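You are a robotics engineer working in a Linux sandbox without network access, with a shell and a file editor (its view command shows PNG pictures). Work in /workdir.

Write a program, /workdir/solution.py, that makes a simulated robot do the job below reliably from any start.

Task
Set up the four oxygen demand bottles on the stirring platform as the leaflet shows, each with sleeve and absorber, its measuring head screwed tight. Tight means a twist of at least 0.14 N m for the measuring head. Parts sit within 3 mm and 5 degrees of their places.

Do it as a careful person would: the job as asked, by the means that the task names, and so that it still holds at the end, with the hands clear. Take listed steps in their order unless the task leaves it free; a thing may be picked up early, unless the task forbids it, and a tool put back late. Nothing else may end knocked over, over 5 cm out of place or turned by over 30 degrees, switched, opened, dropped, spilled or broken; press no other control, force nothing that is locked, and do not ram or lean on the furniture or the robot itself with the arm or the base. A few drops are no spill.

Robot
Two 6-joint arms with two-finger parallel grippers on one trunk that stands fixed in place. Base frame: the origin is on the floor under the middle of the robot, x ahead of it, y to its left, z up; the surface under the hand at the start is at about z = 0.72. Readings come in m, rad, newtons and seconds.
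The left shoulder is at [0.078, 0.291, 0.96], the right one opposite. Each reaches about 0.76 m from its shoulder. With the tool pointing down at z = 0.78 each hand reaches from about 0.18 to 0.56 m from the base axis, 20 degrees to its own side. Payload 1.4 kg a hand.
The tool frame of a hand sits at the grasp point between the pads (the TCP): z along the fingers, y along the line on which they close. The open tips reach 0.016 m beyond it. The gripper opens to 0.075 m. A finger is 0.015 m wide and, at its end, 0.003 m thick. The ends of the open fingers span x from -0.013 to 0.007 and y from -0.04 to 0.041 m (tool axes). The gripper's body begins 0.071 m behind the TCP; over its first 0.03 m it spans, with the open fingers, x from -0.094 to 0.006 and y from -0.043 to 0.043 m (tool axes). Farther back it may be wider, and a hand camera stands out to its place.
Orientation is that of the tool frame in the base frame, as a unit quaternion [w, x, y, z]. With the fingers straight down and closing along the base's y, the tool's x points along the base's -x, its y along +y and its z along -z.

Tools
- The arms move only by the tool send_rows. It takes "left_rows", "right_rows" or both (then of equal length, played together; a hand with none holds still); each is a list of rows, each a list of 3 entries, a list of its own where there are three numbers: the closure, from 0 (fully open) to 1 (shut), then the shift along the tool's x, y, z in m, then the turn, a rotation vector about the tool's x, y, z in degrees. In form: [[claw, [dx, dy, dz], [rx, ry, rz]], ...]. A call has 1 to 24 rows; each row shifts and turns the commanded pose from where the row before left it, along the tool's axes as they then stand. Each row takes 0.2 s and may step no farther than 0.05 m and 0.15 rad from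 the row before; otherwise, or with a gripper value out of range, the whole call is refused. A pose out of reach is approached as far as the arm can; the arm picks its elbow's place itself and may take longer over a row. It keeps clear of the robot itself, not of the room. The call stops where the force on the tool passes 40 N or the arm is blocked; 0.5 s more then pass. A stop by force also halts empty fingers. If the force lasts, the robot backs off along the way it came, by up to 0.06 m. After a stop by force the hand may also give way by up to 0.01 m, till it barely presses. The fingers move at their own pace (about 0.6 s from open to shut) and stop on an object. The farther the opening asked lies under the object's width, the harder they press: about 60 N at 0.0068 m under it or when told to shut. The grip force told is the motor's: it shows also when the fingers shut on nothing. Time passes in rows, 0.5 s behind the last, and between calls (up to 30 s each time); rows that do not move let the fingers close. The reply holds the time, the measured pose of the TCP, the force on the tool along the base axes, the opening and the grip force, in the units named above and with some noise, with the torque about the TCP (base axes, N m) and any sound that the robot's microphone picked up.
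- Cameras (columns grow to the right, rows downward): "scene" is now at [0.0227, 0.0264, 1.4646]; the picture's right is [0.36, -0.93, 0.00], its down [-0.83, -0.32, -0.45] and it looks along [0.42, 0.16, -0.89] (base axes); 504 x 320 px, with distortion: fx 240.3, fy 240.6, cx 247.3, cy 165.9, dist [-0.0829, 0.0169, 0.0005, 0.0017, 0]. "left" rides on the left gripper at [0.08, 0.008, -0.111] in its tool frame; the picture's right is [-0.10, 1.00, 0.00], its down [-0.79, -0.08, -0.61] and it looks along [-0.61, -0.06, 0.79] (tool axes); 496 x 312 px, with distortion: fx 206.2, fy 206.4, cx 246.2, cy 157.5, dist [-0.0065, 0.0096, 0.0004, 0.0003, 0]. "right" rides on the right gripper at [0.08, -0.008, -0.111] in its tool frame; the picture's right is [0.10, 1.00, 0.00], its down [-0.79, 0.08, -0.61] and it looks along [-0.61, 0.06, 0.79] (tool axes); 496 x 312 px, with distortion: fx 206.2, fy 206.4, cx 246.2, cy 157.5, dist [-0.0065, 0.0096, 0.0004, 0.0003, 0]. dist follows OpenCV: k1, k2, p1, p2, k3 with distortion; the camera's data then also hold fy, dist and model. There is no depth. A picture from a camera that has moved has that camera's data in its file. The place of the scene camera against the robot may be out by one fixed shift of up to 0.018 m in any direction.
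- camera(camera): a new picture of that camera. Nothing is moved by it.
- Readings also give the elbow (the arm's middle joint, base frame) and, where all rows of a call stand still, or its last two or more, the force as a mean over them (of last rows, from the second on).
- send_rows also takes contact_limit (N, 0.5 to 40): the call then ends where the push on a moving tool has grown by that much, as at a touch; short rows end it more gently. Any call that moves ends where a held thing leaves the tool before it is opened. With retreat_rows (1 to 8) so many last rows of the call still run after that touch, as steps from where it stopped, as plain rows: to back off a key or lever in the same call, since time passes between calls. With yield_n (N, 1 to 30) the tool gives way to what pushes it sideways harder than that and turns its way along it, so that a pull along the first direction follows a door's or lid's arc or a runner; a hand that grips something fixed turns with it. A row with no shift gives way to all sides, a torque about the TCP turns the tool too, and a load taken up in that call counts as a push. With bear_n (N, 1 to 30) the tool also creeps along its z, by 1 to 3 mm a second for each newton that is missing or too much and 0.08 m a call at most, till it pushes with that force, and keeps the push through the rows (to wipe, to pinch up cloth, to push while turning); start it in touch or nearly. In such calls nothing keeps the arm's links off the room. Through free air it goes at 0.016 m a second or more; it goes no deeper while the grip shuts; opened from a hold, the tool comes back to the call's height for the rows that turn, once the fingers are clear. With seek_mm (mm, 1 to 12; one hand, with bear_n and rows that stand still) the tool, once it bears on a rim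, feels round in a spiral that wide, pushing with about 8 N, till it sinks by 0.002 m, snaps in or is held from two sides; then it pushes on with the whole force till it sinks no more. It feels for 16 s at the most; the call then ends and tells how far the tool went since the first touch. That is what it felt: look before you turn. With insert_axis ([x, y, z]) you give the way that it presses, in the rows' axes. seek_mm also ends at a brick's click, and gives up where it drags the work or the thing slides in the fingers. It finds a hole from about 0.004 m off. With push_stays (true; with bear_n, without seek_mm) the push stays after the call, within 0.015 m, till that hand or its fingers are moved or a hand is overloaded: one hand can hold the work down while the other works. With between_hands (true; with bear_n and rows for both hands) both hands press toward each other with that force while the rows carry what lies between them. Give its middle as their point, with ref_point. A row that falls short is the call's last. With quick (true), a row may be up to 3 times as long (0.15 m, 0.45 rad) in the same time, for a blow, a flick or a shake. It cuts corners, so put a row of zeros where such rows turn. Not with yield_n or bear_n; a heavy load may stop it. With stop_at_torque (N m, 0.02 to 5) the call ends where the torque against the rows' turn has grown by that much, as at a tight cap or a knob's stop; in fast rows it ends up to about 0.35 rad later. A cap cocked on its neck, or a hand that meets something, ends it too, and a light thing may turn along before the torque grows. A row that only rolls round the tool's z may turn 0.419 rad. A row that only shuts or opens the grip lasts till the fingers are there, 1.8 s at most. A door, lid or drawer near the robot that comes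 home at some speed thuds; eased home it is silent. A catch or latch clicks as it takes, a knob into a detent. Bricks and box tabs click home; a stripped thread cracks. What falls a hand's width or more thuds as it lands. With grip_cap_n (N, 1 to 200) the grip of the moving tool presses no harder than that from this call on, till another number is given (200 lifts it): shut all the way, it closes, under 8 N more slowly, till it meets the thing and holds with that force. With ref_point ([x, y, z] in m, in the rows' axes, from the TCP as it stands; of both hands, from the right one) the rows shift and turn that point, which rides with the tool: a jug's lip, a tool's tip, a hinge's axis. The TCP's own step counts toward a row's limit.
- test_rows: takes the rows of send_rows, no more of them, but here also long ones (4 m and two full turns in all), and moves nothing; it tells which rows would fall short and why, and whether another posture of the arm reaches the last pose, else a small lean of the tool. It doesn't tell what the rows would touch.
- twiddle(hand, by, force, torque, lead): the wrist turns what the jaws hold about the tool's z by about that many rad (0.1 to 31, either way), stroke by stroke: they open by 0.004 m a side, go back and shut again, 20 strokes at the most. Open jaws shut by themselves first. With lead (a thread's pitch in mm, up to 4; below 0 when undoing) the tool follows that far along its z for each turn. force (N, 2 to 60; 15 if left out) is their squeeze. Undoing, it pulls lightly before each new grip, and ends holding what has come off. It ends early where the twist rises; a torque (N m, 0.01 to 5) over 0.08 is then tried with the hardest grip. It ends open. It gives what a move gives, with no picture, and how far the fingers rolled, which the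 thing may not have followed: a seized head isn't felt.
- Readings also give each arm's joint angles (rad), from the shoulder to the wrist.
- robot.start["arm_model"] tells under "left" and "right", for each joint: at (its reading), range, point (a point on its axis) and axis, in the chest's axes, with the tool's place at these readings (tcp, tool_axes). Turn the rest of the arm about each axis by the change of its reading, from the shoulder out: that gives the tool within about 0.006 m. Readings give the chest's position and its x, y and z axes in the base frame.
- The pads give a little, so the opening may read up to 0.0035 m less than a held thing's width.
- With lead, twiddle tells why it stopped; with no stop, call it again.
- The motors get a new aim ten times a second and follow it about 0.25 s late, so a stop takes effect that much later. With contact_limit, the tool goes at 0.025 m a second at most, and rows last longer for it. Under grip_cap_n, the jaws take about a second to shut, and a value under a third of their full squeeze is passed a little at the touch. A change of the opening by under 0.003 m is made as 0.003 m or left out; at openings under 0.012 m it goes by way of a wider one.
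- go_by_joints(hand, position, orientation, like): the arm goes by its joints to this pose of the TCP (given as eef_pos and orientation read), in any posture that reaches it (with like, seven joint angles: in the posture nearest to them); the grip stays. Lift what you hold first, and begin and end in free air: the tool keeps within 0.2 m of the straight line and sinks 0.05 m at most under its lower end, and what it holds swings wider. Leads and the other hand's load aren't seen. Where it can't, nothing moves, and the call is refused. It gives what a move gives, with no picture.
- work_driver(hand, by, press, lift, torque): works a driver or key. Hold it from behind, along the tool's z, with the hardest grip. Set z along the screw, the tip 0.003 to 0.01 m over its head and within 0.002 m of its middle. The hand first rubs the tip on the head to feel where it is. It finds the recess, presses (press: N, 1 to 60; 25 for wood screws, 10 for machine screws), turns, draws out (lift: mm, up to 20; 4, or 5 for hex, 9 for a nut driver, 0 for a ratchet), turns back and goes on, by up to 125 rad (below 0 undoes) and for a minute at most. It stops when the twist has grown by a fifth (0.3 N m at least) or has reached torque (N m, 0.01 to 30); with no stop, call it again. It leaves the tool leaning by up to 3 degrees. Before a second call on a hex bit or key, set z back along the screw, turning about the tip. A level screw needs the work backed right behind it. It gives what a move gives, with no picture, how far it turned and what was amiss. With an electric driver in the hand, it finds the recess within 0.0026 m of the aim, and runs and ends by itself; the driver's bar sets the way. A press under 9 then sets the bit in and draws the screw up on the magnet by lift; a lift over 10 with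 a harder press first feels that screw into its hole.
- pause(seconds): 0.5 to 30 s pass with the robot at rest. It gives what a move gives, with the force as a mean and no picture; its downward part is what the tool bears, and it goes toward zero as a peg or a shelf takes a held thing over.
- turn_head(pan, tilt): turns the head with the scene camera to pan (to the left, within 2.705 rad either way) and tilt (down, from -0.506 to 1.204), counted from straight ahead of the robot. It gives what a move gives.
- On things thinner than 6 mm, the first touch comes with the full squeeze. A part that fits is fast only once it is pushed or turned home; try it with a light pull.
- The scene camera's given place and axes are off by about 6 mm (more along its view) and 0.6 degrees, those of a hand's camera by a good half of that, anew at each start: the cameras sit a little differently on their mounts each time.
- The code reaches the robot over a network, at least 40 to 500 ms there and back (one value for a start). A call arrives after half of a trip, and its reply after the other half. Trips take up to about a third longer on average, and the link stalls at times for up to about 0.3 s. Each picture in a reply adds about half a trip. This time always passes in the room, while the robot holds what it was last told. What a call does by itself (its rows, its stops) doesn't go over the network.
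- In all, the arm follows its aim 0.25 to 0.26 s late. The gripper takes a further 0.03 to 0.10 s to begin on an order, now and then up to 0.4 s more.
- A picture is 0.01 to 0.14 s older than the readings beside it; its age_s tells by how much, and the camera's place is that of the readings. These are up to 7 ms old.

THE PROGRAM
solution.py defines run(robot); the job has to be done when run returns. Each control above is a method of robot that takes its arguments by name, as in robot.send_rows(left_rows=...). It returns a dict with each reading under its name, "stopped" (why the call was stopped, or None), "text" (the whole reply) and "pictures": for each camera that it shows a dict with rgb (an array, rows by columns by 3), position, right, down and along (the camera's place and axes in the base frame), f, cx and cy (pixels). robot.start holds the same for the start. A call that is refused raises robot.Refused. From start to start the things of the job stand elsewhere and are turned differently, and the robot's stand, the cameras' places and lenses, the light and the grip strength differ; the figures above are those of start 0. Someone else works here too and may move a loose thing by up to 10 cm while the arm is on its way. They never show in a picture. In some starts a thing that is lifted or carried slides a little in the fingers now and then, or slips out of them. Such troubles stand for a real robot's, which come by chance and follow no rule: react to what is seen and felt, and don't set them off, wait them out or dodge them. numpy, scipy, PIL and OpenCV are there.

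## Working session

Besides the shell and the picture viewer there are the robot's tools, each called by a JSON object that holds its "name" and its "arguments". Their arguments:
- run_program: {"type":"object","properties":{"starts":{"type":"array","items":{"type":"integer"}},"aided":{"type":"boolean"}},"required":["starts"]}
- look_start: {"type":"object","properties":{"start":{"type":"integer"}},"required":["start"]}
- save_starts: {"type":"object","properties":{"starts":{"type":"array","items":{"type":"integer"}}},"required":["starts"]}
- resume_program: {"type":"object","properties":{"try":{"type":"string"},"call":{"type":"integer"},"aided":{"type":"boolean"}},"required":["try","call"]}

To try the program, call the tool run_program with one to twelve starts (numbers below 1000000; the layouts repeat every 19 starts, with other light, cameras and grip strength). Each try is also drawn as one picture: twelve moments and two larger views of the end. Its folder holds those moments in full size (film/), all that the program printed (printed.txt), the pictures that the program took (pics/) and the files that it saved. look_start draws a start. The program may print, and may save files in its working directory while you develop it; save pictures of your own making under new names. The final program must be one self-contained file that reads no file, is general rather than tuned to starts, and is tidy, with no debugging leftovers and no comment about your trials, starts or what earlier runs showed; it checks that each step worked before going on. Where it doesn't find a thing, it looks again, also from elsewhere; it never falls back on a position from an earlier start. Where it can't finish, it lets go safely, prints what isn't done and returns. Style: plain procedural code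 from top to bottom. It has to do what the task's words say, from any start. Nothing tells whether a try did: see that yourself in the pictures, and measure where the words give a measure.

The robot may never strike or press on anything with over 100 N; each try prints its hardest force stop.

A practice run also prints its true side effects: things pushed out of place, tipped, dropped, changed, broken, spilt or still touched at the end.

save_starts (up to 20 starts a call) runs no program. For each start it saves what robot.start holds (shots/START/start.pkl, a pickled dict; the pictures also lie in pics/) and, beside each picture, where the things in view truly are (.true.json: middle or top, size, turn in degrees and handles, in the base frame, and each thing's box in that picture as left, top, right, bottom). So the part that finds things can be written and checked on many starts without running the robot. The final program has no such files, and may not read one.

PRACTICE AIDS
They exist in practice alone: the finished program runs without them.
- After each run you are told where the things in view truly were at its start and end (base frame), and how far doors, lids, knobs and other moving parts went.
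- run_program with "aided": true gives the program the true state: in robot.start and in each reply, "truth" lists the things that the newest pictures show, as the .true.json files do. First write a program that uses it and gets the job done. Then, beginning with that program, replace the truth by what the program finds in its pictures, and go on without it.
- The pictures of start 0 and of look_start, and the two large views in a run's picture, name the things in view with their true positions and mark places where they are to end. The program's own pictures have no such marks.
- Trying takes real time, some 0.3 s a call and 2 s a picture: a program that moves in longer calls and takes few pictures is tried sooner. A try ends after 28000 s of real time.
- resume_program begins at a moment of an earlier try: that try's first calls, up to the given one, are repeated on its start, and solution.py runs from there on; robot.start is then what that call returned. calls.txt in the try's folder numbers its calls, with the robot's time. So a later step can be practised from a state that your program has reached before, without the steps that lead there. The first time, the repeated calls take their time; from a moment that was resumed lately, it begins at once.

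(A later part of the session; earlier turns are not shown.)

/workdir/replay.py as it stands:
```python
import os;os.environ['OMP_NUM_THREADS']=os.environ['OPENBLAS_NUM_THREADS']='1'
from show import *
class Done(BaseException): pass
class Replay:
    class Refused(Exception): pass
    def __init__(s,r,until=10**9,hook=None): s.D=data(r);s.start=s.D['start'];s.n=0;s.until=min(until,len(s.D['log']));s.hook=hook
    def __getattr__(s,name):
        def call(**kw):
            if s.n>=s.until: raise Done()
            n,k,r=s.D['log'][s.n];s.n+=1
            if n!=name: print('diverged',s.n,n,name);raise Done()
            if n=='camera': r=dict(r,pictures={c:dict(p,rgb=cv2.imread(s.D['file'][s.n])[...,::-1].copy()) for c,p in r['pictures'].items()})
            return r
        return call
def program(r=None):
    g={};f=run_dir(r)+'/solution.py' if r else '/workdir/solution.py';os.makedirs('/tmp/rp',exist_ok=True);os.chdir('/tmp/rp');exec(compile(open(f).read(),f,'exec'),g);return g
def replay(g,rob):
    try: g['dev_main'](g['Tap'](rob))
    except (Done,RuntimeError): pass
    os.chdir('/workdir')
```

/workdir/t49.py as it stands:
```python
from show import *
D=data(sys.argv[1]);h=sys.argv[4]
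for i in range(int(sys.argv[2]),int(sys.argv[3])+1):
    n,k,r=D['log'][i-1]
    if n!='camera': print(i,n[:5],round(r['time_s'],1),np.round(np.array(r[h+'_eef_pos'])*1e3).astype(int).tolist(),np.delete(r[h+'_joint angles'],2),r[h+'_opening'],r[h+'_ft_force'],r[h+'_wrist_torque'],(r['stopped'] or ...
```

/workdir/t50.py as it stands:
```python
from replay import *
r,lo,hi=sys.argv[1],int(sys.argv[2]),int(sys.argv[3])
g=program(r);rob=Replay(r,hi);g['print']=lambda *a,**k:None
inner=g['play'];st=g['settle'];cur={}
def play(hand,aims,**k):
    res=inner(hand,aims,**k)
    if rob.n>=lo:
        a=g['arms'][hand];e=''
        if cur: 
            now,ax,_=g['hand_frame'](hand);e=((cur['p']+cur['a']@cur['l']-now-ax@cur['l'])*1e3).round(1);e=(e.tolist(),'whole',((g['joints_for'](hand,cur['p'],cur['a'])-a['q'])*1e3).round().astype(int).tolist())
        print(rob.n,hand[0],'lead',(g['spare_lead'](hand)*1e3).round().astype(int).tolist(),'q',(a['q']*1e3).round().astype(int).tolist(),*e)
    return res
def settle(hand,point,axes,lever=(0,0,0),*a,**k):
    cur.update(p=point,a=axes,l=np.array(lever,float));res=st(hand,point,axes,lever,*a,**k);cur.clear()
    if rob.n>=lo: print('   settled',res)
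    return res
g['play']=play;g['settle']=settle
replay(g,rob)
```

```bash
cd /workdir && grep "#232 >>" runs/046_start5728/dev.txt | cut -c150-600; python3 t49.py 046_start5728 39 110 left | cut -c1-170; python3 t50.py 046_start5728 42 82 | cut -c1-200
```

```text
0.052 rad)", 'the left forearm leant on something, up to 11 N']
39 send_ 72.8 [744, 488, 790] [-0.237  1.349  0.782 -0.084  1.731  0.093] 0.075 [-8.0, -1.9, 0.8] [-0.01, -0.1, -0.05] 
40 send_ 74.4 [744, 489, 792] [-0.237  1.349  0.78  -0.084  1.731  0.091] 0.0552 [-3.3, -1.0, -0.4] [0.13, -0.11, -0.01] 
41 send_ 76.5 [744, 490, 829] [-0.237  1.274  0.771  0.002  1.735  0.089] 0.0552 [8.8, 2.1, -7.0] [0.0, -0.11, 0.01] 
42 send_ 82.3 [714, 27, 956] [0.403 1.148 0.538 0.333 1.616 0.038] 0.0552 [-4.0, 1.1, -1.9] [-0.08, -0.06, 0.0] 
43 send_ 85.5 [628, -122, 865] [ 0.639  1.171  0.866 -0.026  1.576  0.016] 0.0552 [0.8, -1.7, -0.8] [0.04, 0.06, 0.0] 
44 send_ 86.5 [628, -122, 865] [ 0.639  1.171  0.866 -0.026  1.576  0.016] 0.0552 [1.7, -0.3, -0.4] [0.01, 0.06, 0.05] 
45 send_ 92.0 [628, -122, 863] [ 0.639  1.171  0.869 -0.028  1.576  0.016] 0.0552 [1.1, -1.5, -1.6] [0.01, 0.04, 0.04] 
46 send_ 93.2 [628, -122, 862] [ 0.639  1.171  0.873 -0.031  1.576  0.016] 0.0552 [0.8, -0.9, -1.0] [0.0, 0.03, 0.03] 
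47 send_ 94.3 [627, -121, 853] [ 0.637  1.185  0.871 -0.031  1.566  0.017] 0.0552 [-6.4, 3.6, -1.0] [0.02, 0.02, 0.05] 
48 send_ 95.4 [628, -121, 855] [ 0.637  1.187  0.871 -0.044  1.569  0.017] 0.0552 [-2.5, 2.1, -1.2] [0.03, 0.0, -0.01] 
49 send_ 96.5 [629, -122, 854] [ 0.637  1.189  0.869 -0.044  1.573  0.019] 0.0552 [-11.1, 8.3, -0.4] [-0.02, -0.1, -0.07] 
50 send_ 97.7 [628, -120, 851] [ 0.637  1.192  0.867 -0.037  1.571  0.017] 0.0552 [-11.1, 7.1, -0.8] [-0.08, -0.06, -0.01] 
53 send_ 99.6 [627, -120, 846] [ 0.635  1.19   0.892 -0.059  1.573  0.023] 0.0552 [0.1, 0.7, -1.9] [0.01, -0.03, -0.01] 
54 send_ 100.7 [625, -118, 842] [ 0.637  1.189  0.906 -0.066  1.573  0.023] 0.0552 [4.2, -3.0, -3.5] [0.04, 0.06, -0.03] 
55 send_ 101.8 [625, -118, 839] [ 0.635  1.189  0.92  -0.082  1.573  0.026] 0.0552 [4.0, -2.6, -4.1] [0.0, -0.02, -0.04] 
56 send_ 102.9 [626, -119, 844] [ 0.635  1.187  0.908 -0.072  1.573  0.026] 0.0552 [-0.9, 0.5, -5.0] [-0.02, -0.07, -0.04] 
57 send_ 104.1 [626, -119, 849] [ 0.635  1.18   0.906 -0.07   1.571  0.026] 0.0552 [4.7, -4.8, -4.9] [0.01, -0.01, 0.02] 
60 send_ 106.0 [626, -120, 846] [ 0.639  1.18   0.932 -0.106  1.58   0.026] 0.0552 [9.6, -6.8, -4.1] [0.06, 0.1, -0.04] 
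61 send_ 107.3 [627, -118, 843] [ 0.635  1.182  0.942 -0.12   1.574  0.026] 0.0552 [-6.5, 5.0, -0.8] [0.0, -0.07, 0.01] 
62 send_ 108.4 [627, -118, 843] [ 0.635  1.182  0.941 -0.12   1.576  0.026] 0.0552 [-5.6, 3.3, -1.7] [-0.01, 0.01, 0.05] 
63 send_ 109.6 [627, -118, 843] [ 0.635  1.182  0.941 -0.12   1.576  0.026] 0.0552 [-5.9, 4.6, -2.2] [0.02, -0.03, -0.01] 
64 send_ 110.7 [627, -118, 843] [ 0.635  1.182  0.939 -0.122  1.576  0.026] 0.0552 [-5.6, 4.2, -1.5] [0.02, 0.02, 0.01] 
65 send_ 111.8 [627, -118, 842] [ 0.635  1.183  0.939 -0.122  1.576  0.026] 0.0552 [-5.9, 4.5, -1.5] [0.03, 0.02, 0.01] 
66 send_ 113.0 [628, -120, 844] [ 0.635  1.185  0.939 -0.134  1.566  0.024] 0.0552 [-6.4, 5.3, -1.6] [-0.03, 0.02, 0.0] 
67 send_ 114.2 [628, -120, 844] [ 0.634  1.183  0.941 -0.136  1.566  0.024] 0.0552 [0.7, -0.8, -1.7] [0.01, -0.02, 0.03] 
68 send_ 115.3 [627, -119, 843] [ 0.634  1.183  0.941 -0.129  1.566  0.024] 0.0552 [-2.4, 1.2, -2.5] [-0.09, -0.03, -0.02] 
69 send_ 116.5 [627, -119, 842] [ 0.634  1.183  0.941 -0.129  1.566  0.024] 0.0552 [-2.0, 1.3, -1.5] [0.0, 0.03, 0.03] 
72 send_ 118.4 [626, -118, 839] [ 0.634  1.183  0.956 -0.138  1.569  0.026] 0.0552 [3.1, -1.8, -2.0] [-0.02, 0.04, -0.05] 
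73 send_ 119.6 [626, -118, 839] [ 0.634  1.183  0.956 -0.141  1.573  0.028] 0.0552 [1.6, -1.4, -2.4] [0.05, 0.06, -0.03] 
74 send_ 120.7 [626, -118, 839] [ 0.634  1.183  0.956 -0.141  1.573  0.028] 0.0552 [0.0, 0.2, -3.2] [0.0, 0.01, -0.01] 
75 send_ 121.8 [627, -118, 840] [ 0.634  1.183  0.96  -0.155  1.573  0.028] 0.0552 [1.9, -1.7, -2.4] [0.02, 0.03, -0.05] 
78 send_ 124.4 [626, -119, 836] [ 0.637  1.187  0.979 -0.188  1.576  0.028] 0.0552 [-2.2, 2.5, 1.3] [0.07, 0.07, -0.07] 
79 send_ 127.4 [628, -119, 834] [ 0.635  1.194  0.983 -0.213  1.576  0.028] 0.0552 [-5.4, 3.6, 1.1] [0.08, 0.15, 0.02] 
80 send_ 130.3 [631, -120, 834] [ 0.635  1.203  0.983 -0.239  1.58   0.028] 0.0552 [-1.2, -0.3, 1.3] [0.12, 0.11, 0.03] 
81 send_ 132.0 [631, -120, 848] [ 0.635  1.178  0.981 -0.222  1.58   0.028] 0.0552 [2.4, -2.1, -4.8] [-0.03, -0.06, 0.01] 
82 send_ 133.1 [631, -121, 851] [ 0.634  1.169  0.981 -0.209  1.573  0.028] 0.0552 [2.0, -1.1, -5.1] [-0.02, -0.05, 0.05] 
83 send_ 134.3 [631, -122, 859] [ 0.635  1.162  0.965 -0.188  1.574  0.026] 0.0552 [-6.2, 4.3, -2.5] [-0.05, -0.07, 0.0] 
84 send_ 135.4 [631, -121, 858] [ 0.634  1.161  0.967 -0.18   1.573  0.024] 0.0552 [5.9, -4.9, -5.1] [0.01, 0.05, -0.01] 
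85 send_ 136.5 [629, -120, 855] [ 0.634  1.161  0.965 -0.166  1.566  0.026] 0.0552 [2.5, -1.9, -5.3] [-0.06, -0.08, 0.04] 
86 send_ 137.7 [627, -121, 853] [ 0.637  1.161  0.963 -0.15   1.567  0.024] 0.0552 [3.9, -2.9, -3.2] [0.01, 0.05, 0.0] 
87 send_ 138.8 [626, -119, 850] [ 0.637  1.162  0.962 -0.138  1.578  0.028] 0.0552 [-3.5, 1.9, -0.8] [-0.04, -0.04, -0.02] 
88 send_ 139.9 [626, -120, 850] [ 0.637  1.162  0.963 -0.143  1.576  0.026] 0.0552 [1.3, -0.3, -0.4] [-0.02, 0.04, 0.0] 
89 send_ 141.0 [626, -120, 851] [ 0.637  1.161  0.963 -0.143  1.573  0.024] 0.0552 [2.9, -2.4, -1.7] [0.03, 0.06, 0.02] 
90 send_ 142.2 [626, -120, 850] [ 0.637  1.162  0.965 -0.143  1.573  0.026] 0.0552 [0.6, -1.0, -1.4] [0.03, 0.01, -0.04] 
91 send_ 143.5 [625, -120, 849] [ 0.639  1.162  0.967 -0.145  1.574  0.026] 0.0552 [2.1, -1.2, -1.1] [0.01, 0.05, 0.01] 
94 send_ 145.6 [624, -119, 843] [ 0.639  1.169  0.974 -0.157  1.574  0.026] 0.0552 [-9.8, 6.0, -0.6] [-0.07, -0.14, -0.01] 
95 send_ 146.7 [625, -118, 837] [ 0.635  1.18   0.972 -0.157  1.573  0.026] 0.0552 [-8.3, 5.7, 0.3] [0.02, -0.02, 0.01] 
96 send_ 147.9 [623, -120, 838] [ 0.641  1.18   0.972 -0.155  1.574  0.026] 0.0552 [-3.8, 2.4, -1.6] [0.0, -0.02, -0.06] 
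97 send_ 149.1 [625, -121, 840] [ 0.641  1.182  0.962 -0.154  1.58   0.028] 0.0552 [0.0, 1.4, -1.2] [0.09, 0.01, -0.08] 
98 send_ 150.2 [625, -120, 840] [ 0.639  1.182  0.962 -0.152  1.58   0.028] 0.0552 [-3.4, 2.5, -0.9] [0.03, -0.03, -0.02] 
99 send_ 151.4 [625, -120, 840] [ 0.641  1.182  0.962 -0.154  1.58   0.028] 0.0552 [-0.8, 1.0, -1.1] [0.05, 0.0, -0.02] 
100 send_ 152.5 [624, -119, 838] [ 0.641  1.183  0.958 -0.14   1.583  0.03 ] 0.0552 [-5.5, 4.1, -0.9] [-0.04, -0.05, -0.06] 
101 send_ 153.6 [625, -120, 839] [ 0.641  1.183  0.956 -0.143  1.583  0.03 ] 0.0552 [-2.6, 3.7, -0.9] [-0.02, 0.02, -0.01] 
104 send_ 156.2 [626, -119, 832] [ 0.635  1.194  0.976 -0.185  1.571  0.028] 0.0552 [-7.8, 5.1, 2.2] [0.13, 0.22, 0.07] 
105 send_ 159.2 [627, -120, 833] [ 0.635  1.194  0.988 -0.22   1.571  0.028] 0.0552 [-0.9, 1.0, 2.5] [0.15, 0.19, -0.02] 
106 send_ 162.1 [629, -121, 834] [ 0.635  1.199  0.99  -0.246  1.569  0.028] 0.0552 [-3.3, 1.4, 2.9] [0.14, 0.17, 0.01] 
107 send_ 163.7 [628, -120, 835] [ 0.634  1.192  0.988 -0.222  1.569  0.028] 0.0552 [1.4, -1.3, -4.3] [0.0, -0.01, 0.07] 
108 send_ 164.8 [628, -122, 851] [ 0.637  1.168  0.981 -0.202  1.569  0.028] 0.055 [-1.9, 0.9, -3.9] [-0.04, -0.05, 0.0] 
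109 send_ 165.9 [627, -121, 850] [ 0.637  1.166  0.977 -0.182  1.569  0.028] 0.055 [0.0, 0.3, -4.9] [-0.05, -0.01, -0.02] 
110 send_ 167.1 [627, -120, 853] [ 0.637  1.157  0.977 -0.168  1.576  0.026] 0.055 [2.2, -1.8, -5.0] [-0.05, -0.05, 0.01] 
43 l lead [-2, 18, 1, 3, -7, -1] q [639, 1170, 865, -27, 1576, 16]
44 r lead [1, 8, -7, 9, 4, 7] q [-1401, -82, 1689, 1375, 1566, -7]
46 r lead [0, 13, -11, 8, -11, -10] q [-35, 801, 1192, 803, 808, -1133]
47 l lead [-3, 18, -7, -3, -1, 3] q [637, 1186, 871, -31, 1566, 17] [1.1, 0.2, -1.9] whole [0, 5, -2, -6, 4, 2]
48 l lead [-2, 23, -8, 2, 4, 5] q [636, 1186, 871, -43, 1569, 17] [-1.4, 0.8, -3.7] whole [0, 5, -2, 6, 1, 2]
49 l lead [-3, 23, -7, 7, 2, 4] q [637, 1189, 869, -44, 1573, 19] [-1.5, 1.1, -2.7] whole [-1, 2, 0, 6, -2, -1]
50 l lead [-3, 21, -6, 5, 4, 6] q [637, 1192, 868, -36, 1571, 17] [0.1, -0.4, 0.4] whole [0, 0, 1, -2, -1, 2]
   settled True
53 l lead [-2, -2, 10, -5, 4, 6] q [636, 1190, 892, -59, 1573, 23] [0.2, 1.0, 1.8] whole [-1, -10, 17, -11, 1, 1]
54 l lead [-2, -9, 9, -8, 3, 7] q [636, 1189, 906, -66, 1573, 23] [2.2, -0.5, 5.8] whole [-1, -8, 2, -5, 0, 1]
55 l lead [-2, -16, -3, 5, 4, 5] q [636, 1189, 919, -82, 1573, 26] [2.4, -0.8, 8.6] whole [-1, -9, -11, 12, 0, -2]
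56 l lead [-2, -21, -4, 4, 4, -1] q [636, 1187, 908, -72, 1573, 26] [1.3, -0.0, 4.4] whole [-1, -7, 0, 1, 0, -2]
57 l lead [-1, -18, -2, 2, 6, -3] q [635, 1179, 906, -70, 1571, 26] [0.2, 0.9, -1.2] whole [0, 1, 2, -1, 2, -2]
   settled True
60 l lead [-5, 3, 3, 4, -2, -3] q [639, 1179, 931, -107, 1580, 26] [1.0, 0.6, -4.5] whole [-3, 8, 6, -17, -7, 0]
61 l lead [-3, 7, -1, -1, -1, -3] q [635, 1181, 941, -120, 1574, 26] [-0.1, -1.2, -1.6] whole [1, 6, -4, -3, -1, 0]
62 l lead [-3, 12, -6, -6, -3, -3] q [634, 1181, 940, -120, 1576, 26] [-0.5, -1.5, -1.9] whole [1, 6, -3, -3, -3, 0]
63 l lead [-4, 17, -8, -9, -5, -3] q [635, 1181, 940, -120, 1576, 26] [-0.3, -1.2, -2.0] whole [1, 6, -3, -3, -3, 0]
64 l lead [-4, 20, -10, -10, -7, -3] q [635, 1182, 940, -122, 1576, 26] [-0.5, -1.0, -1.9] whole [1, 5, -2, -2, -3, 0]
65 l lead [-4, 23, -12, -12, -9, -3] q [635, 1184, 939, -122, 1576, 26] [-0.2, -1.0, -0.9] whole [1, 3, -2, -2, -2, 0]
66 l lead [-3, 22, -11, 0, -3, -1] q [634, 1185, 939, -134, 1566, 24] [-1.8, 1.5, -3.1] whole [1, 2, -1, 10, 7, 2]
67 l lead [-3, 23, -13, 14, -2, -1] q [634, 1184, 941, -136, 1566, 24] [-1.8, 1.5, -3.3] whole [2, 3, -3, 12, 7, 2]
68 l lead [-2, 23, -13, 16, -3, -1] q [634, 1184, 940, -130, 1566, 24] [-1.0, 0.3, -2.0] whole [2, 3, -3, 6, 7, 2]
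69 l lead [-3, 22, -13, 19, -4, -1] q [634, 1184, 941, -130, 1566, 24] [-0.8, 0.4, -1.5] whole [2, 3, -3, 6, 7, 2]
   settled True
72 l lead [-2, 6, -2, 0, 5, 3] q [634, 1183, 956, -138, 1569, 26] [1.6, -0.7, 0.8] whole [1, -1, 8, -19, 5, 1]
73 l lead [-3, 6, -1, -3, 2, 1] q [634, 1183, 956, -141, 1573, 28] [1.0, -0.5, 0.3] whole [0, -1, 9, -16, 1, -1]
74 l lead [-3, 6, -2, -7, 2, 1] q [634, 1183, 956, -141, 1573, 28] [1.1, -0.5, 0.4] whole [0, -1, 8, -16, 1, -1]
75 l lead [-2, 6, -6, 3, 4, 1] q [634, 1183, 960, -155, 1573, 28] [-0.5, 0.1, -0.4] whole [1, -1, 4, -2, 1, -1]
   settled True
78 l lead [-4, 28, -5, -4, 2, -1] q [637, 1187, 979, -188, 1576, 28]
79 l lead [-2, 34, -9, 9, 2, -1] q [634, 1194, 983, -213, 1576, 28]
80 l lead [-2, 38, -8, 23, -2, -1] q [634, 1202, 982, -239, 1580, 28]
81 l lead [-2, -12, -7, 16, -2, -1] q [635, 1177, 982, -222, 1580, 28]
82 l lead [-2, -15, -20, 21, -1, -1] q [634, 1170, 981, -209, 1573, 28] [-6.7, 4.3, -2.6] whole [1, -5, -17, 66, 1, -1]
```

```bash
cd /workdir && ls && wc -l src/*.py && ls runs | tail -30
```

```text
ba.pkl
calls.py
crop.py
crop2.py
dev.py
dev.txt
dist.py
e1.py
e10.py
e11.py
e12.py
e13.py
e14.py
e15.py
e16.py
e17.py
e18.py
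e19.py
e2.py
e20.py
e21.py
e22.py
e23.py
e24.py
e25.py
e3.py
e4.py
e5.py
e6.py
e7.py
e8.py
e9.py
ed.py
extra.json
fall
fallen_028_start2005_296.pkl
fallen_030_start2008_1060.pkl
fallen_030_start2016_1240.pkl
fallen_034_start2008_112.pkl
fallen_034_start2016_670.pkl
fallen_034_start2019_510.pkl
finger.pkl
fl.py
geo.py
kin.py
lay.py
lg.sh
lib0.py
lib1.py
lib2.py
mk.sh
mkres.sh
off.py
p1.py
p2.py
p3.py
p4.py
p5.py
p6.py
p7.py
pics
reg.pkl
replay.py
res.py
runs
shots
show.py
sim.py
solution.py
src
src_034
st.py
start0
t1.py
t10.py
t11.py
t12.py
t13.py
t14.py
t15.py
t16.py
t17.py
t18.py
t19.py
t2.py
t20.py
t21.py
t22.py
t23.py
t24.py
t25.py
t26.py
t27.py
t28.py
t29.py
t3.py
t30.py
t31.py
t32.py
t33.py
t34.py
t35.py
t36.py
t37.py
t38.py
t39.py
t4.py
t40.py
t41.py
t42.py
t43.log
t43.py
t44.py
t45.py
t46.py
t47.py
t48.py
t49.py
t5.py
t50.py
t51.py
t52.py
t53.py
t54.py
t55.py
t56.py
t57.log
t57.py
t58.py
t59.py
t6.py
t60.py
t61.py
t62.py
t63.py
t7.py
t8.py
t9.py
tape.py
tr.py
truth3.py
v
vis0.py
   242 src/a_head.py
   160 src/b_belief.py
   675 src/c_vision.py
   218 src/d_motion.py
   312 src/e_plan.py
   134 src/f_survey.py
   391 src/g_handle.py
    49 src/h_run.py
  2181 total
039_start1996
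039_start1999
039_start2004
040_start1995
041_start2004
042_start3
043_start5702
043_start5705
043_start5706
043_start5707
043_start5711
043_start5712
043_start5713
043_start5714
043_start5715
043_start5718
044_start5712
045_start5712
046_start5719
046_start5720
046_start5721
046_start5722
046_start5723
046_start5725
046_start5727
046_start5728
046_start5729
046_start5735
046_start5736
046_start5737
```

```bash
cd /workdir && cat src/a_head.py src/d_motion.py
```

```text
"""Set up four oxygen demand bottles on the stirring platform.

The parts are found in the pictures by colour and outline. One Kalman filter holds their places
together with the errors of the arms and cameras, and every picture refines it. Following the
leaflet, the bottles go into the rings, the sleeves into the necks and the absorbers into the
sleeves; then each head is run down its thread and tightened while the other hand holds the bottle.
"""
import itertools
import re

import cv2
import numpy as np
from numpy.lib.stride_tricks import sliding_window_view
from scipy.linalg import block_diag
from scipy.spatial.transform import Rotation

UP = np.array([0.0, 0.0, 1.0])
TABLE = 0.72
SIDE = {'left': 1.0, 'right': -1.0}
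OTHER = {'left': 'right', 'right': 'left'}

# Every part is round. Profiles are (radius, height) in mm, from the foot up the outside.
# The collar is the dark foot of a head, and all that shows well of one that stands on its top.
KINDS = ('ring', 'head', 'sleeve', 'bottle', 'absorber')
PROFILE = {kind: np.array(points) / 1000 for kind, points in {
    'ring': [[29, 0], [35.1, 0], [35.1, 14], [30.7, 14], [29, 0]],
    'head': [[0, 0], [22.4, 0], [23.65, 1], [23.65, 17], [25.85, 17.1], [25.9, 49.8], [23, 54],
             [0, 54]],
    'sleeve': [[0, 0], [6.9, 0], [9.7, 4.5], [9.7, 34.1], [15.1, 34.1], [15.1, 37], [10.9, 37],
               [10.9, 46], [7.8, 46], [6.5, 45], [6.5, 4], [0, 4]],
    'bottle': [[0, 0], [24.6, 0], [26.8, 1.9], [26.8, 82.4], [24.2, 91], [19.3, 99], [14.7, 104.5],
               [14.9, 112.5], [15.5, 113], [15.5, 122], [14.7, 125], [11.5, 125], [11.5, 100],
               [0, 100]],
    'absorber': [[0, 0], [5.93, 0], [5.93, 49.5], [5.5, 50], [0, 50]],
    'collar': [[0, 0], [22.4, 0], [23.65, 1], [23.65, 17], [0, 17]],
}.items()}
CREASES = {'ring': [1, 2, 3], 'head': [4], 'sleeve': [8], 'bottle': [11]}
STRIPES = {'absorber': np.arange(0.008, 0.033, 0.004)}
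SOFTNESS = dict.fromkeys(PROFILE, 0.0002) | {'bottle': 0.0005, 'absorber': 0.0001}
RADIUS = {kind: profile[:, 0].max() for kind, profile in PROFILE.items()}
HEIGHT = {kind: profile[:, 1].max() for kind, profile in PROFILE.items()}
LEVEL = {'ring': TABLE + 0.028, 'head': TABLE, 'sleeve': TABLE, 'bottle': TABLE,
         'absorber': TABLE + 0.007}

# The angles from upright at which a fallen part may come to rest.
FALLEN = {'ring': [], 'bottle': [90], 'sleeve': [80.5], 'absorber': [90], 'head': [90, 180]}

# How a part is held: the closure before the grip, the squeeze, the least opening in the grip, its
# weight, how far above the grip the hand is clear of it, and how far the grip's height may be out.
GRIP = {kind: dict(zip(('claw', 'squeeze', 'least', 'weight', 'hover', 'leeway'), values))
        for kind, values in {'bottle': (0.0, 60, 0.04, 2.5, 0.08, 0.004),
                             'sleeve': (0.3, 3, 0.008, 0.0, 0.045, 0.0015),
                             'absorber': (0.5, 10, 0.006, 0.0, 0.035, 0.0012),
                             'head': (0.0, 60, 0.04, 0.6, 0.05, 0.0025)}.items()}

# What a part goes onto; the height of its foot over that thing's foot when it is clear of it, at
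# its rim, to be let go and at rest; and how far from the middle it may be lowered.
FIT = {kind: dict(zip(('on', 'clear', 'rim', 'let go', 'rest', 'aside'), values)) for kind, values in {
    'bottle': ('ring', 0.014, 0.014, -0.002, 0.0, 0.0013),
    'sleeve': ('bottle', 0.125, 0.125, 0.099, 0.091, 0.0012),
    'absorber': ('sleeve', 0.046, 0.046, 0.011, 0.004, 0.0007),
    'head': ('bottle', 0.145, 0.128, 0.116, 0.119, 0.001)}.items()}
SCREWED_HEIGHT, THREAD_TURN, THREAD_LEAD = 0.111, 4 * np.pi, 0.004 / (2 * np.pi)

# The arms, in joint angles from the shoulder to the wrist.
LOWEST = np.array([-1.7, -1.4, 0.48, -1.47, 0.25, -1.95])
HIGHEST = np.array([2.0, 1.9, 2.85, 1.47, 2.9, 1.95])
STIFFNESS = np.array([80.0, 80.0, 80.0, 10.0, 10.0, 10.0])
FRICTION = np.radians([0.2, 0.55, 0.27, 0.2, 0.2, 0.2])
PLAY = np.radians([0.17, 0.08, 0.08, 0.12, 0.12, 0.12])
FULL_OPENING = 0.075

# A finger's outline as its camera sees it: x, distance outward from the pad, z (tool axes).
FINGER = np.array([[6.7, 18.4, -39.3], [6.7, 11.4, -22.3], [6.7, 7, -11.4], [6.7, 2.46, 14.9],
                   [6.7, 0, 15.6], [-4.1, 0, 16.7], [-17.9, 0, 1.7], [-44.5, 0, -40.3]]) / 1000

# Balls that cover the hand: x, y, z, radius. Those of a finger count y from its pad.
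FINGER_BALLS = np.array([
    [1, 1.5, 13, 3], [3, 3, 2, 4], [-9, 3, 2, 4], [2, 5, -11, 6], [-17, 5, -11, 6], [0, 8, -24, 8],
    [-24, 7, -24, 8], [-4, 11, -39, 11], [-20, 11, -39, 11], [-34, 11, -39, 11], [-6, 12, -56, 13],
    [-28, 12, -56, 13], [-50, 12, -58, 13], [-76, 12, -62, 12]]) / 1000
PALM_BALLS = np.array(
    [[x, y, -76, 13] for x in (-5, -31, -57, -83) for y in (-32, 0, 32)]
    + [[-44, 0, z, 31] for z in (-105, -135, -166, -190)]
    + [[-82, 0, -92, 18], [-90, 0, -166, 36], [-108, 0, -166, 34], [83, 0, -117, 17]]
    + [[x, 0, -120, 8] for x in (5, 25, 45, 62)]) / 1000

# Obstacles are upright rounded boxes: x, y, heading, half length, half width, rounding, top.
CHEST = [0.0, 0.0, 0.0, 0.155, 0.43, 0.0, 0.86]
BODY = [[0.0, 0.0, 0.0, 0.155, 0.43, 0.015, 0.875], [0.0, 0.0, 0.0, 0.0, 0.0, 0.07, 1.5],
        [0.06, 0.3, 0.0, 0.0, 0.0, 0.075, 1.02], [0.06, -0.3, 0.0, 0.0, 0.0, 0.075, 1.02]]

job = {}
belief = {}
arms = {}
things = []


# ---------------------------------------------------------------- geometry

def rotation(vector):
    return cv2.Rodrigues(np.array(vector, float))[0]


def unit(vectors):
    return vectors / (np.linalg.norm(vectors, axis=-1, keepdims=True) + 1e-12)


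def ramp(value, zero, one):
    return np.clip((value - zero) / (one - zero), 0, 1).astype(np.float32)


def heading(angle):
    return np.stack([np.cos(angle), np.sin(angle), np.zeros_like(angle)], -1)


def bearing(start, end):
    return np.arctan2(end[..., 1] - start[..., 1], end[..., 0] - start[..., 0])


def distance(a, b):
    return np.hypot(a[..., 0] - b[..., 0], a[..., 1] - b[..., 1])


def shoulder(hand):
    return np.array([0.06, 0.3 * SIDE[hand], 0.96])


def tool(azimuth, tilt):
    """Tool axes with a level closing line; the fingers lean from straight down toward azimuth."""
    azimuth, tilt = np.broadcast_arrays(azimuth, tilt)
    out, cos, sin = heading(azimuth), np.cos(tilt)[..., None], np.sin(tilt)[..., None]
    return np.stack([-out * cos - UP * sin, np.cross(UP, out), out * sin - UP * cos], -1)


def azimuth_and_tilt(axes):
    azimuth = np.arctan2(-axes[0, 1], axes[1, 1])
    return azimuth, np.arctan2(axes[:, 2] @ heading(azimuth), -axes[2, 2])


def upright(axis):
    return axis[2] > 0.9


def pitch(axis, azimuth):
    """How far a part's axis leans from upright toward this azimuth."""
    return np.arctan2(heading(azimuth) @ axis, axis[2])


def aligned(axis, azimuth):
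    """The nearest azimuth at which the fingers close squarely on a part with this axis."""
    if abs(axis[2]) > 0.9:
        return azimuth
    along = np.arctan2(axis[1], axis[0])
    return along + np.pi * np.round((azimuth - along) / np.pi)


def fallen_frames(kind, step):
    """The axes that a fallen part may have, at headings this many degrees apart."""
    return [tool(np.radians(angle), np.radians(180 - lean))
            for lean in FALLEN[kind] for angle in range(0, 360, step if lean < 180 else 360)]


def resting_feet(kind, spots, axis):
    """Where the foot of a part is if it rests on the bench with its middle over each spot."""
    depth = (PROFILE[kind] @ [np.hypot(*axis[:2]), -axis[2]]).max()
    level = LEVEL[kind] if upright(axis) else TABLE + depth
    return (spots - axis * HEIGHT[kind] / 2) * [1, 1, 0] + UP * level


def forward(hand, q):
    """The TCP, the tool axes and the Jacobian at these joint angles."""
    side = SIDE[hand]
    steps = [(0, 0, 0), (0.02, 0, 0), (0, 0, 0.264), (0.245, 0, 0.06), (0.074, 0, 0), (0, 0, 0)]
    hinges = np.array([(0, 0, -side), (0, 1, 0), (0, 1, 0), (0, 1, 0), (0, 0, side), (-side, 0, 0)])
    point, axes, pivots, spins = shoulder(hand), np.eye(3), [], []
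    for step, hinge, angle in zip(steps, hinges, q - np.radians([0, 0, 90, 0, 90, 0])):
        point = point + axes @ step
        pivots.append(point)
        spins.append(axes @ hinge)
        axes = axes @ rotation(hinge * angle)
    axes = axes @ rotation([0, np.pi / 2, 0])
    point = point + axes @ [0.044, 0, 0.1663]
    return point, axes, np.hstack([np.cross(spins, point - np.array(pivots)), spins]).T


def inverse(hand, point, axes):
    """Joint angles with the elbow up, for one pose or arrays of poses; a far pose is drawn in."""
    wrist = point - 0.1663 * axes[..., 2] - 0.044 * axes[..., 0] - shoulder(hand)
    swing = np.arctan2(wrist[..., 1], wrist[..., 0])
    out, across = heading(swing), heading(swing + np.pi / 2)
    x, z = [((axes[..., k] * out).sum(-1), (axes[..., k] * across).sum(-1), axes[..., 2, k])
            for k in (0, 2)]
    pitch = np.arctan2(z[0], z[2]) % (2 * np.pi) - np.pi / 2
    yaw, cos, sin = np.arcsin(np.clip(z[1], -1, 1)), np.cos(pitch), np.sin(pitch)
    roll = np.arctan2(np.cos(yaw) * x[1] + np.sin(yaw) * (sin * x[2] - cos * x[0]),
                      -sin * x[0] - cos * x[2])
    reach = np.hypot(wrist[..., 0], wrist[..., 1]) - 0.02 - 0.074 * cos
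    rise = wrist[..., 2] + 0.074 * sin
    upper, fore, crank = 0.264, np.hypot(0.245, 0.06), np.arctan2(0.06, 0.245)
    bend = np.arccos(np.clip((reach ** 2 + rise ** 2 - upper ** 2 - fore ** 2) / (2 * upper * fore),
                             -1, np.cos(LOWEST[2] - crank)))
    lift = np.arctan2(reach, rise) - np.arctan2(fore * np.sin(bend), upper + fore * np.cos(bend))
    elbow = bend + crank
    return np.stack([-SIDE[hand] * swing, lift, elbow, pitch - lift - elbow + np.pi / 2,
                     np.pi / 2 + SIDE[hand] * yaw, -SIDE[hand] * roll], -1)


def arm_balls(hand, point, axes, opening):
    """Centres and radii of the balls of the fingers, then of the palm, then of the forearm."""
    finger = FINGER_BALLS + [0, opening / 2, 0, 0]
    local = np.vstack([finger, finger * [1, -1, 1, 1], PALM_BALLS])
    q = inverse(hand, point, axes)
    out, lift, fore = heading(-SIDE[hand] * q[..., 0]), q[..., 1:2], q[..., 1:2] + q[..., 2:3]
    elbow = shoulder(hand) + out * (0.02 + 0.264 * np.sin(lift)) + UP * 0.264 * np.cos(lift)
    root = elbow + 0.06 * (UP * np.sin(fore) - out * np.cos(fore))
    along = out * np.sin(fore) + UP * np.cos(fore)
    forearm = np.stack([elbow] + [root + along * d for d in (0.06, 0.12, 0.18, 0.245)], -2)
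    centres = point[..., None, :] + local[:, :3] @ np.swapaxes(axes, -1, -2)
    return np.concatenate([centres, forearm], -2), np.r_[local[:, 3], .06, .045, .04, .04, .045]


def box_gap(centres, radii, boxes):
    """The least distance of each set of balls from the boxes."""
    x, y, angle, length, width, rounding, top = np.reshape(boxes, (-1, 7)).T
    dx, dy = centres[..., 0:1] - x, centres[..., 1:2] - y
    along = np.abs(dx * np.cos(angle) + dy * np.sin(angle)) - length
    across = np.abs(dy * np.cos(angle) - dx * np.sin(angle)) - width
    aside = np.hypot(np.maximum(along, 0), np.maximum(across, 0)) - rounding
    above = centres[..., 2:3] - top
    gap = np.hypot(np.maximum(aside, 0), np.maximum(above, 0))
    gap += np.minimum(np.maximum(aside, above), 0)
    return (gap.min(-1, initial=1.0) - radii).min(-1)


def ball_gap(centres, radii, other_centres, other_radii):
    """The least distance of each set of balls from one other set."""
    squares = ((centres ** 2).sum(-1)[..., None] + (other_centres ** 2).sum(-1)
               - 2 * centres @ other_centres.T)
    return (np.sqrt(np.maximum(squares, 0)) - radii[:, None] - other_radii).min((-1, -2))


# ---------------------------------------------------------------- moving

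def short_of(start, end, metres, radians):
    """The pose that lies so far short of the end of a row."""
    step, turn = start[0] - end[0], Rotation.from_matrix(end[1].T @ start[1]).as_rotvec()
    return (end[0] + unit(step) * min(metres, np.linalg.norm(step)),
            end[1] @ rotation(unit(turn) * min(radians, np.linalg.norm(turn))))


def play(hand, aims, **options):
    """Send the hand through these aims for its joints; False if it didn't get through."""
    robot, arm = job['robot'], arms[hand]
    path, rows = [arm['aim']], []
    for aim in np.clip(aims, LOWEST - 0.05, HIGHEST + 0.05):
        move = forward(hand, aim)[2] @ (aim - path[-1])
        count = max(np.linalg.norm(move[:3]) / 0.04, np.linalg.norm(move[3:]) / 0.13,
                    np.abs(aim - path[-1]).max() / 0.12)
        path += list(np.linspace(path[-1], aim, int(count) + 2)[1:])
    poses = [forward(hand, aim)[:2] for aim in path]
    for (start, axes), (end, end_axes) in zip(poses, poses[1:]):
        turn = Rotation.from_matrix(axes.T @ end_axes).as_rotvec(degrees=True)
        rows.append([float(arm['claw']), ((end - start) @ axes).tolist(), turn.tolist()])
    for first in range(0, len(rows), 24):
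        try:
            reply = robot.send_rows(**{hand + '_rows': rows[first:first + 24]}, **options)
        except robot.Refused:
            return False
        take_readings(reply)
        arm.update(aim=path[:first + 25][-1], parked=False)
        if reply['stopped']:
            arm['aim'] = arm['q'].copy()
            take_readings(robot.pause(seconds=1.0))
            return False
        short = re.search(r'row (\d+):.*?short by ([\d.]+) m and ([\d.]+) rad', reply['text'])
        if short:
            row, lack = first + int(short[1]), (float(short[2]), float(short[3]))
            arm['aim'] = inverse(hand, *short_of(poses[row - 1], poses[row], *lack))
            return False
    return True


def spare_lead(hand):
    """By how much the aim leads the joints, beyond what the sag takes."""
    arm = arms[hand]
    return arm['aim'] - arm['q'] - sag(hand, arm['q'], arm['borne'])


def follow(hand, goals, press=0.0):
    """Lead the joints through these angles: each aim runs ahead by the friction and by the sag."""
    arm = arms[hand]
    last, aims = arm['q'], []
    lead = np.clip(spare_lead(hand) - arm['bias'], -FRICTION, FRICTION)
    weights = np.linspace(arm['borne'], arm['load'] - press, min(len(goals), 3) + 1)
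    for i, goal in enumerate(goals):
        lead = np.clip(lead + (goal - last) * FRICTION / 0.002, -FRICTION, FRICTION)
        aims.append(goal + lead + arm['bias'] + sag(hand, goal, weights[:i + 2][-1]))
        last = goal
    arm['borne'] = weights[-1]
    return play(hand, aims)


def line(hand, point, axes, step=0.012, press=0.0):
    start, start_axes, _ = hand_frame(hand)
    turn = Rotation.from_matrix(start_axes.T @ axes).as_rotvec()
    count = max(np.linalg.norm(point - start) / step, np.linalg.norm(turn) / 0.08)
    shares = np.linspace(0, 1, int(count) + 3)[1:, None]
    turned = start_axes @ Rotation.from_rotvec(shares * turn).as_matrix()
    return follow(hand, joints_for(hand, start + shares * (point - start), turned), press)


def lift(hand, rise, step=0.012, press=0.0):
    point, axes, _ = hand_frame(hand)
    return line(hand, point + UP * rise, axes, step, press)


def work_down(hand, drop):
    """Sink the aim as a whole while it circles, which frees the joints and what sits on a rim."""
    point, axes, _ = hand_frame(hand)
    shares = np.r_[np.linspace(0.1, 1, 10), 1]
    circle = heading(12 * shares) * 0.003 * np.sin(np.pi * shares)[:, None]
    steps = joints_for(hand, point - np.outer(drop * shares, UP), axes) - joints_for(hand, point, axes)
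    steps[:, 3:5] += circle[:, :2] / 0.2
    return play(hand, arms[hand]['aim'] + steps)


def settle(hand, point, axes, lever=(0, 0, 0), aside=0.0007, above=0.002):
    """Trim the hand, by the wrist where that will do, till the lever's end is where it belongs."""
    arm = arms[hand]
    for _ in range(10):
        now, now_axes, _ = hand_frame(hand)
        error = point + axes @ lever - now - now_axes @ lever
        if np.hypot(*error[:2]) < aside and abs(error[2]) < above or np.abs(error).max() > 0.025:
            break
        whole = joints_for(hand, point, axes) - arm['q']
        slopes = carried(forward(hand, arm['q'])[2], now_axes @ lever)
        step = np.r_[0, 0, 0, np.linalg.solve(slopes[:2, 3:5], error[:2]), 0]
        if abs(error[2] - slopes[2] @ step) > above or np.abs(step - whole)[3:].max() > 0.02:
            step = whole * (np.abs(whole) > [0.002, 0.002, 0.002, 0, 0, 0])
        lead = np.clip(spare_lead(hand) - arm['bias'], -FRICTION, FRICTION)
        change = 0.8 * (step + FRICTION * np.sign(step) - lead) * (np.abs(step) > 0.0012)
        room = FRICTION + 0.03 - np.sign(change) * spare_lead(hand)
        change = np.sign(change) * np.clip(room, 0, np.abs(change))
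        if np.abs(change).max() < 1e-4 or not play(hand, arm['aim'] + np.outer([0.5, 1], change)):
            break
    excess = spare_lead(hand) - np.clip(spare_lead(hand), -FRICTION, FRICTION)
    arm['bias'] = excess / max(1, np.abs(excess).max() / 0.02)
    return np.linalg.norm(error) < 0.004 + above


def set_claw(hand, closure, **options):
    arms[hand]['claw'] = closure
    play(hand, [arms[hand]['aim']], **options)


def gap_of(closure):
    return FULL_OPENING * (1 - closure)


def cargo_balls(hand):
    """Balls that cover what the hand holds, in the tool frame."""
    thing = held(hand)
    if not thing:
        return np.zeros((0, 3)), np.zeros(0)
    (point, axes, _), (place, frame, _) = hand_frame(hand), thing_frame(thing)
    radius, height = RADIUS[thing['kind']], HEIGHT[thing['kind']]
    centres = place + np.outer(np.linspace(0.5 * radius, height - 0.5 * radius, 5), frame[:, 2])
    return (centres - point) @ axes, np.full(5, 1.12 * radius)


def swept_balls(hand, points, axes):
    centres, radii = arm_balls(hand, points, axes, arms[hand]['opening'])
    cargo, sizes = cargo_balls(hand)
    cargo = points[..., None, :] + cargo @ np.swapaxes(axes, -1, -2)
    return np.concatenate([centres, cargo], -2), np.r_[radii, sizes]


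def balls_now(hand):
    return swept_balls(hand, *hand_frame(hand)[:2])


def to_polar(hand, point, axes):
    """Reach, swing and height about the shoulder, the tool's turn from the swing, and its tilt."""
    azimuth, tilt = azimuth_and_tilt(axes)
    swing = bearing(shoulder(hand), point)
    return np.array([distance(shoulder(hand), point), swing, point[2],
                     (azimuth - swing + np.pi) % (2 * np.pi) - np.pi, tilt])


def from_polar(hand, polar):
    reach, swing, height, turn, tilt = np.moveaxis(np.asarray(polar, float), -1, 0)
    points = shoulder(hand) * [1, 1, 0] + heading(swing) * reach[..., None] + UP * height[..., None]
    return points, tool(swing + turn, tilt)


def route(hand, corners):
    """Joint angles along these polar corners, and by how much they miss the clearance wanted."""
    path = [corners[0]]
    for corner in corners[1:]:
        count = np.abs((corner - path[-1]) / [0.03, 0.075, 0.025, 0.1, 0.07]).max()
        path += list(np.linspace(path[-1], corner, int(np.ceil(count)) + 1)[1:])
    joints = np.clip(joints_for(hand, *from_polar(hand, path + path[-1:])), LOWEST, HIGHEST)
    poses = [true_pose(hand, q)[:2] for q in joints]
    centres, radii = swept_balls(hand, *[np.array(part) for part in zip(*poses)])
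    clutter = TABLE + (0.115 if len(loose('bottle')) else 0.05)
    gaps = np.stack([box_gap(centres, radii, obstacles()),
                     ball_gap(centres, radii, *balls_now(OTHER[hand])) - 0.015,
                     (centres[..., 2] - radii).min(-1) - clutter], 1)
    wanted = 0.025
    for end in (0, -1):
        away = distance(centres[:, 0], centres[end, 0])[:, None]
        wanted = np.minimum(wanted, gaps[end] - 0.002 + np.maximum(away - 0.01, 0) * [0.3, 0.3, 1.5])
    return joints[1:], np.maximum(wanted - gaps, 0).max(0) @ [1, 1, 0.2]


def travel(hand, point, axes):
    """Rise, cross over and come down to a pose, along the lowest way that is clear."""
    start, end = to_polar(hand, *hand_frame(hand)[:2]), to_polar(hand, point, axes)
    lowest, best = min(start[2], end[2]), (None, np.inf)
    for extra, inner in itertools.product(np.arange(0, 1.12 - lowest, 0.025), (1.0, 0.3)):
        up, down = start.copy(), end.copy()
        up[2], down[2] = max(start[2], lowest + extra), max(end[2], lowest + extra)
        drawn_in = [np.r_[min(inner, up[0], down[0]), corner[1], max(up[2], down[2]), corner[3:]]
                    for corner in (up, down) if inner < 1]
        joints, lack = route(hand, [start, up, *drawn_in, down, end])
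        if lack < best[1] - 0.001:
            best = joints, lack
        if best[1] <= 0.001:
            break
    arms[hand]['bias'] = arms[hand]['bias'] * 0.5
    return follow(hand, best[0]) and np.linalg.norm(hand_frame(hand)[0] - point) < 0.03


def parking_pose(hand):
    return from_polar(hand, [0.24, 1.4 * SIDE[hand], 1.03, 0, 0.15])


def go_home(hand):
    """Go to the parking pose by the joints, which also sets right what is known of the arm's aim."""
    robot, (point, axes) = job['robot'], parking_pose(hand)
    aim = inverse(hand, point, axes)
    try:
        take_readings(robot.go_by_joints(
            hand=hand, position=point.tolist(), like=np.insert(aim, 2, 0).tolist(),
            orientation=np.roll(Rotation.from_matrix(axes).as_quat(), 1).tolist()))
    except robot.Refused:
        return
    arms[hand].update(aim=aim, bias=np.zeros(6), parked=True)


def park(*hands):
    """Bring hands beside the robot, out of each other's way and out of the scene picture."""
    for hand, _ in itertools.product(hands, range(3)):
        if not arms[hand]['parked']:
            travel(hand, *parking_pose(hand))
            if np.linalg.norm(hand_frame(hand)[0] - parking_pose(hand)[0]) < 0.1:
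                go_home(hand)
```

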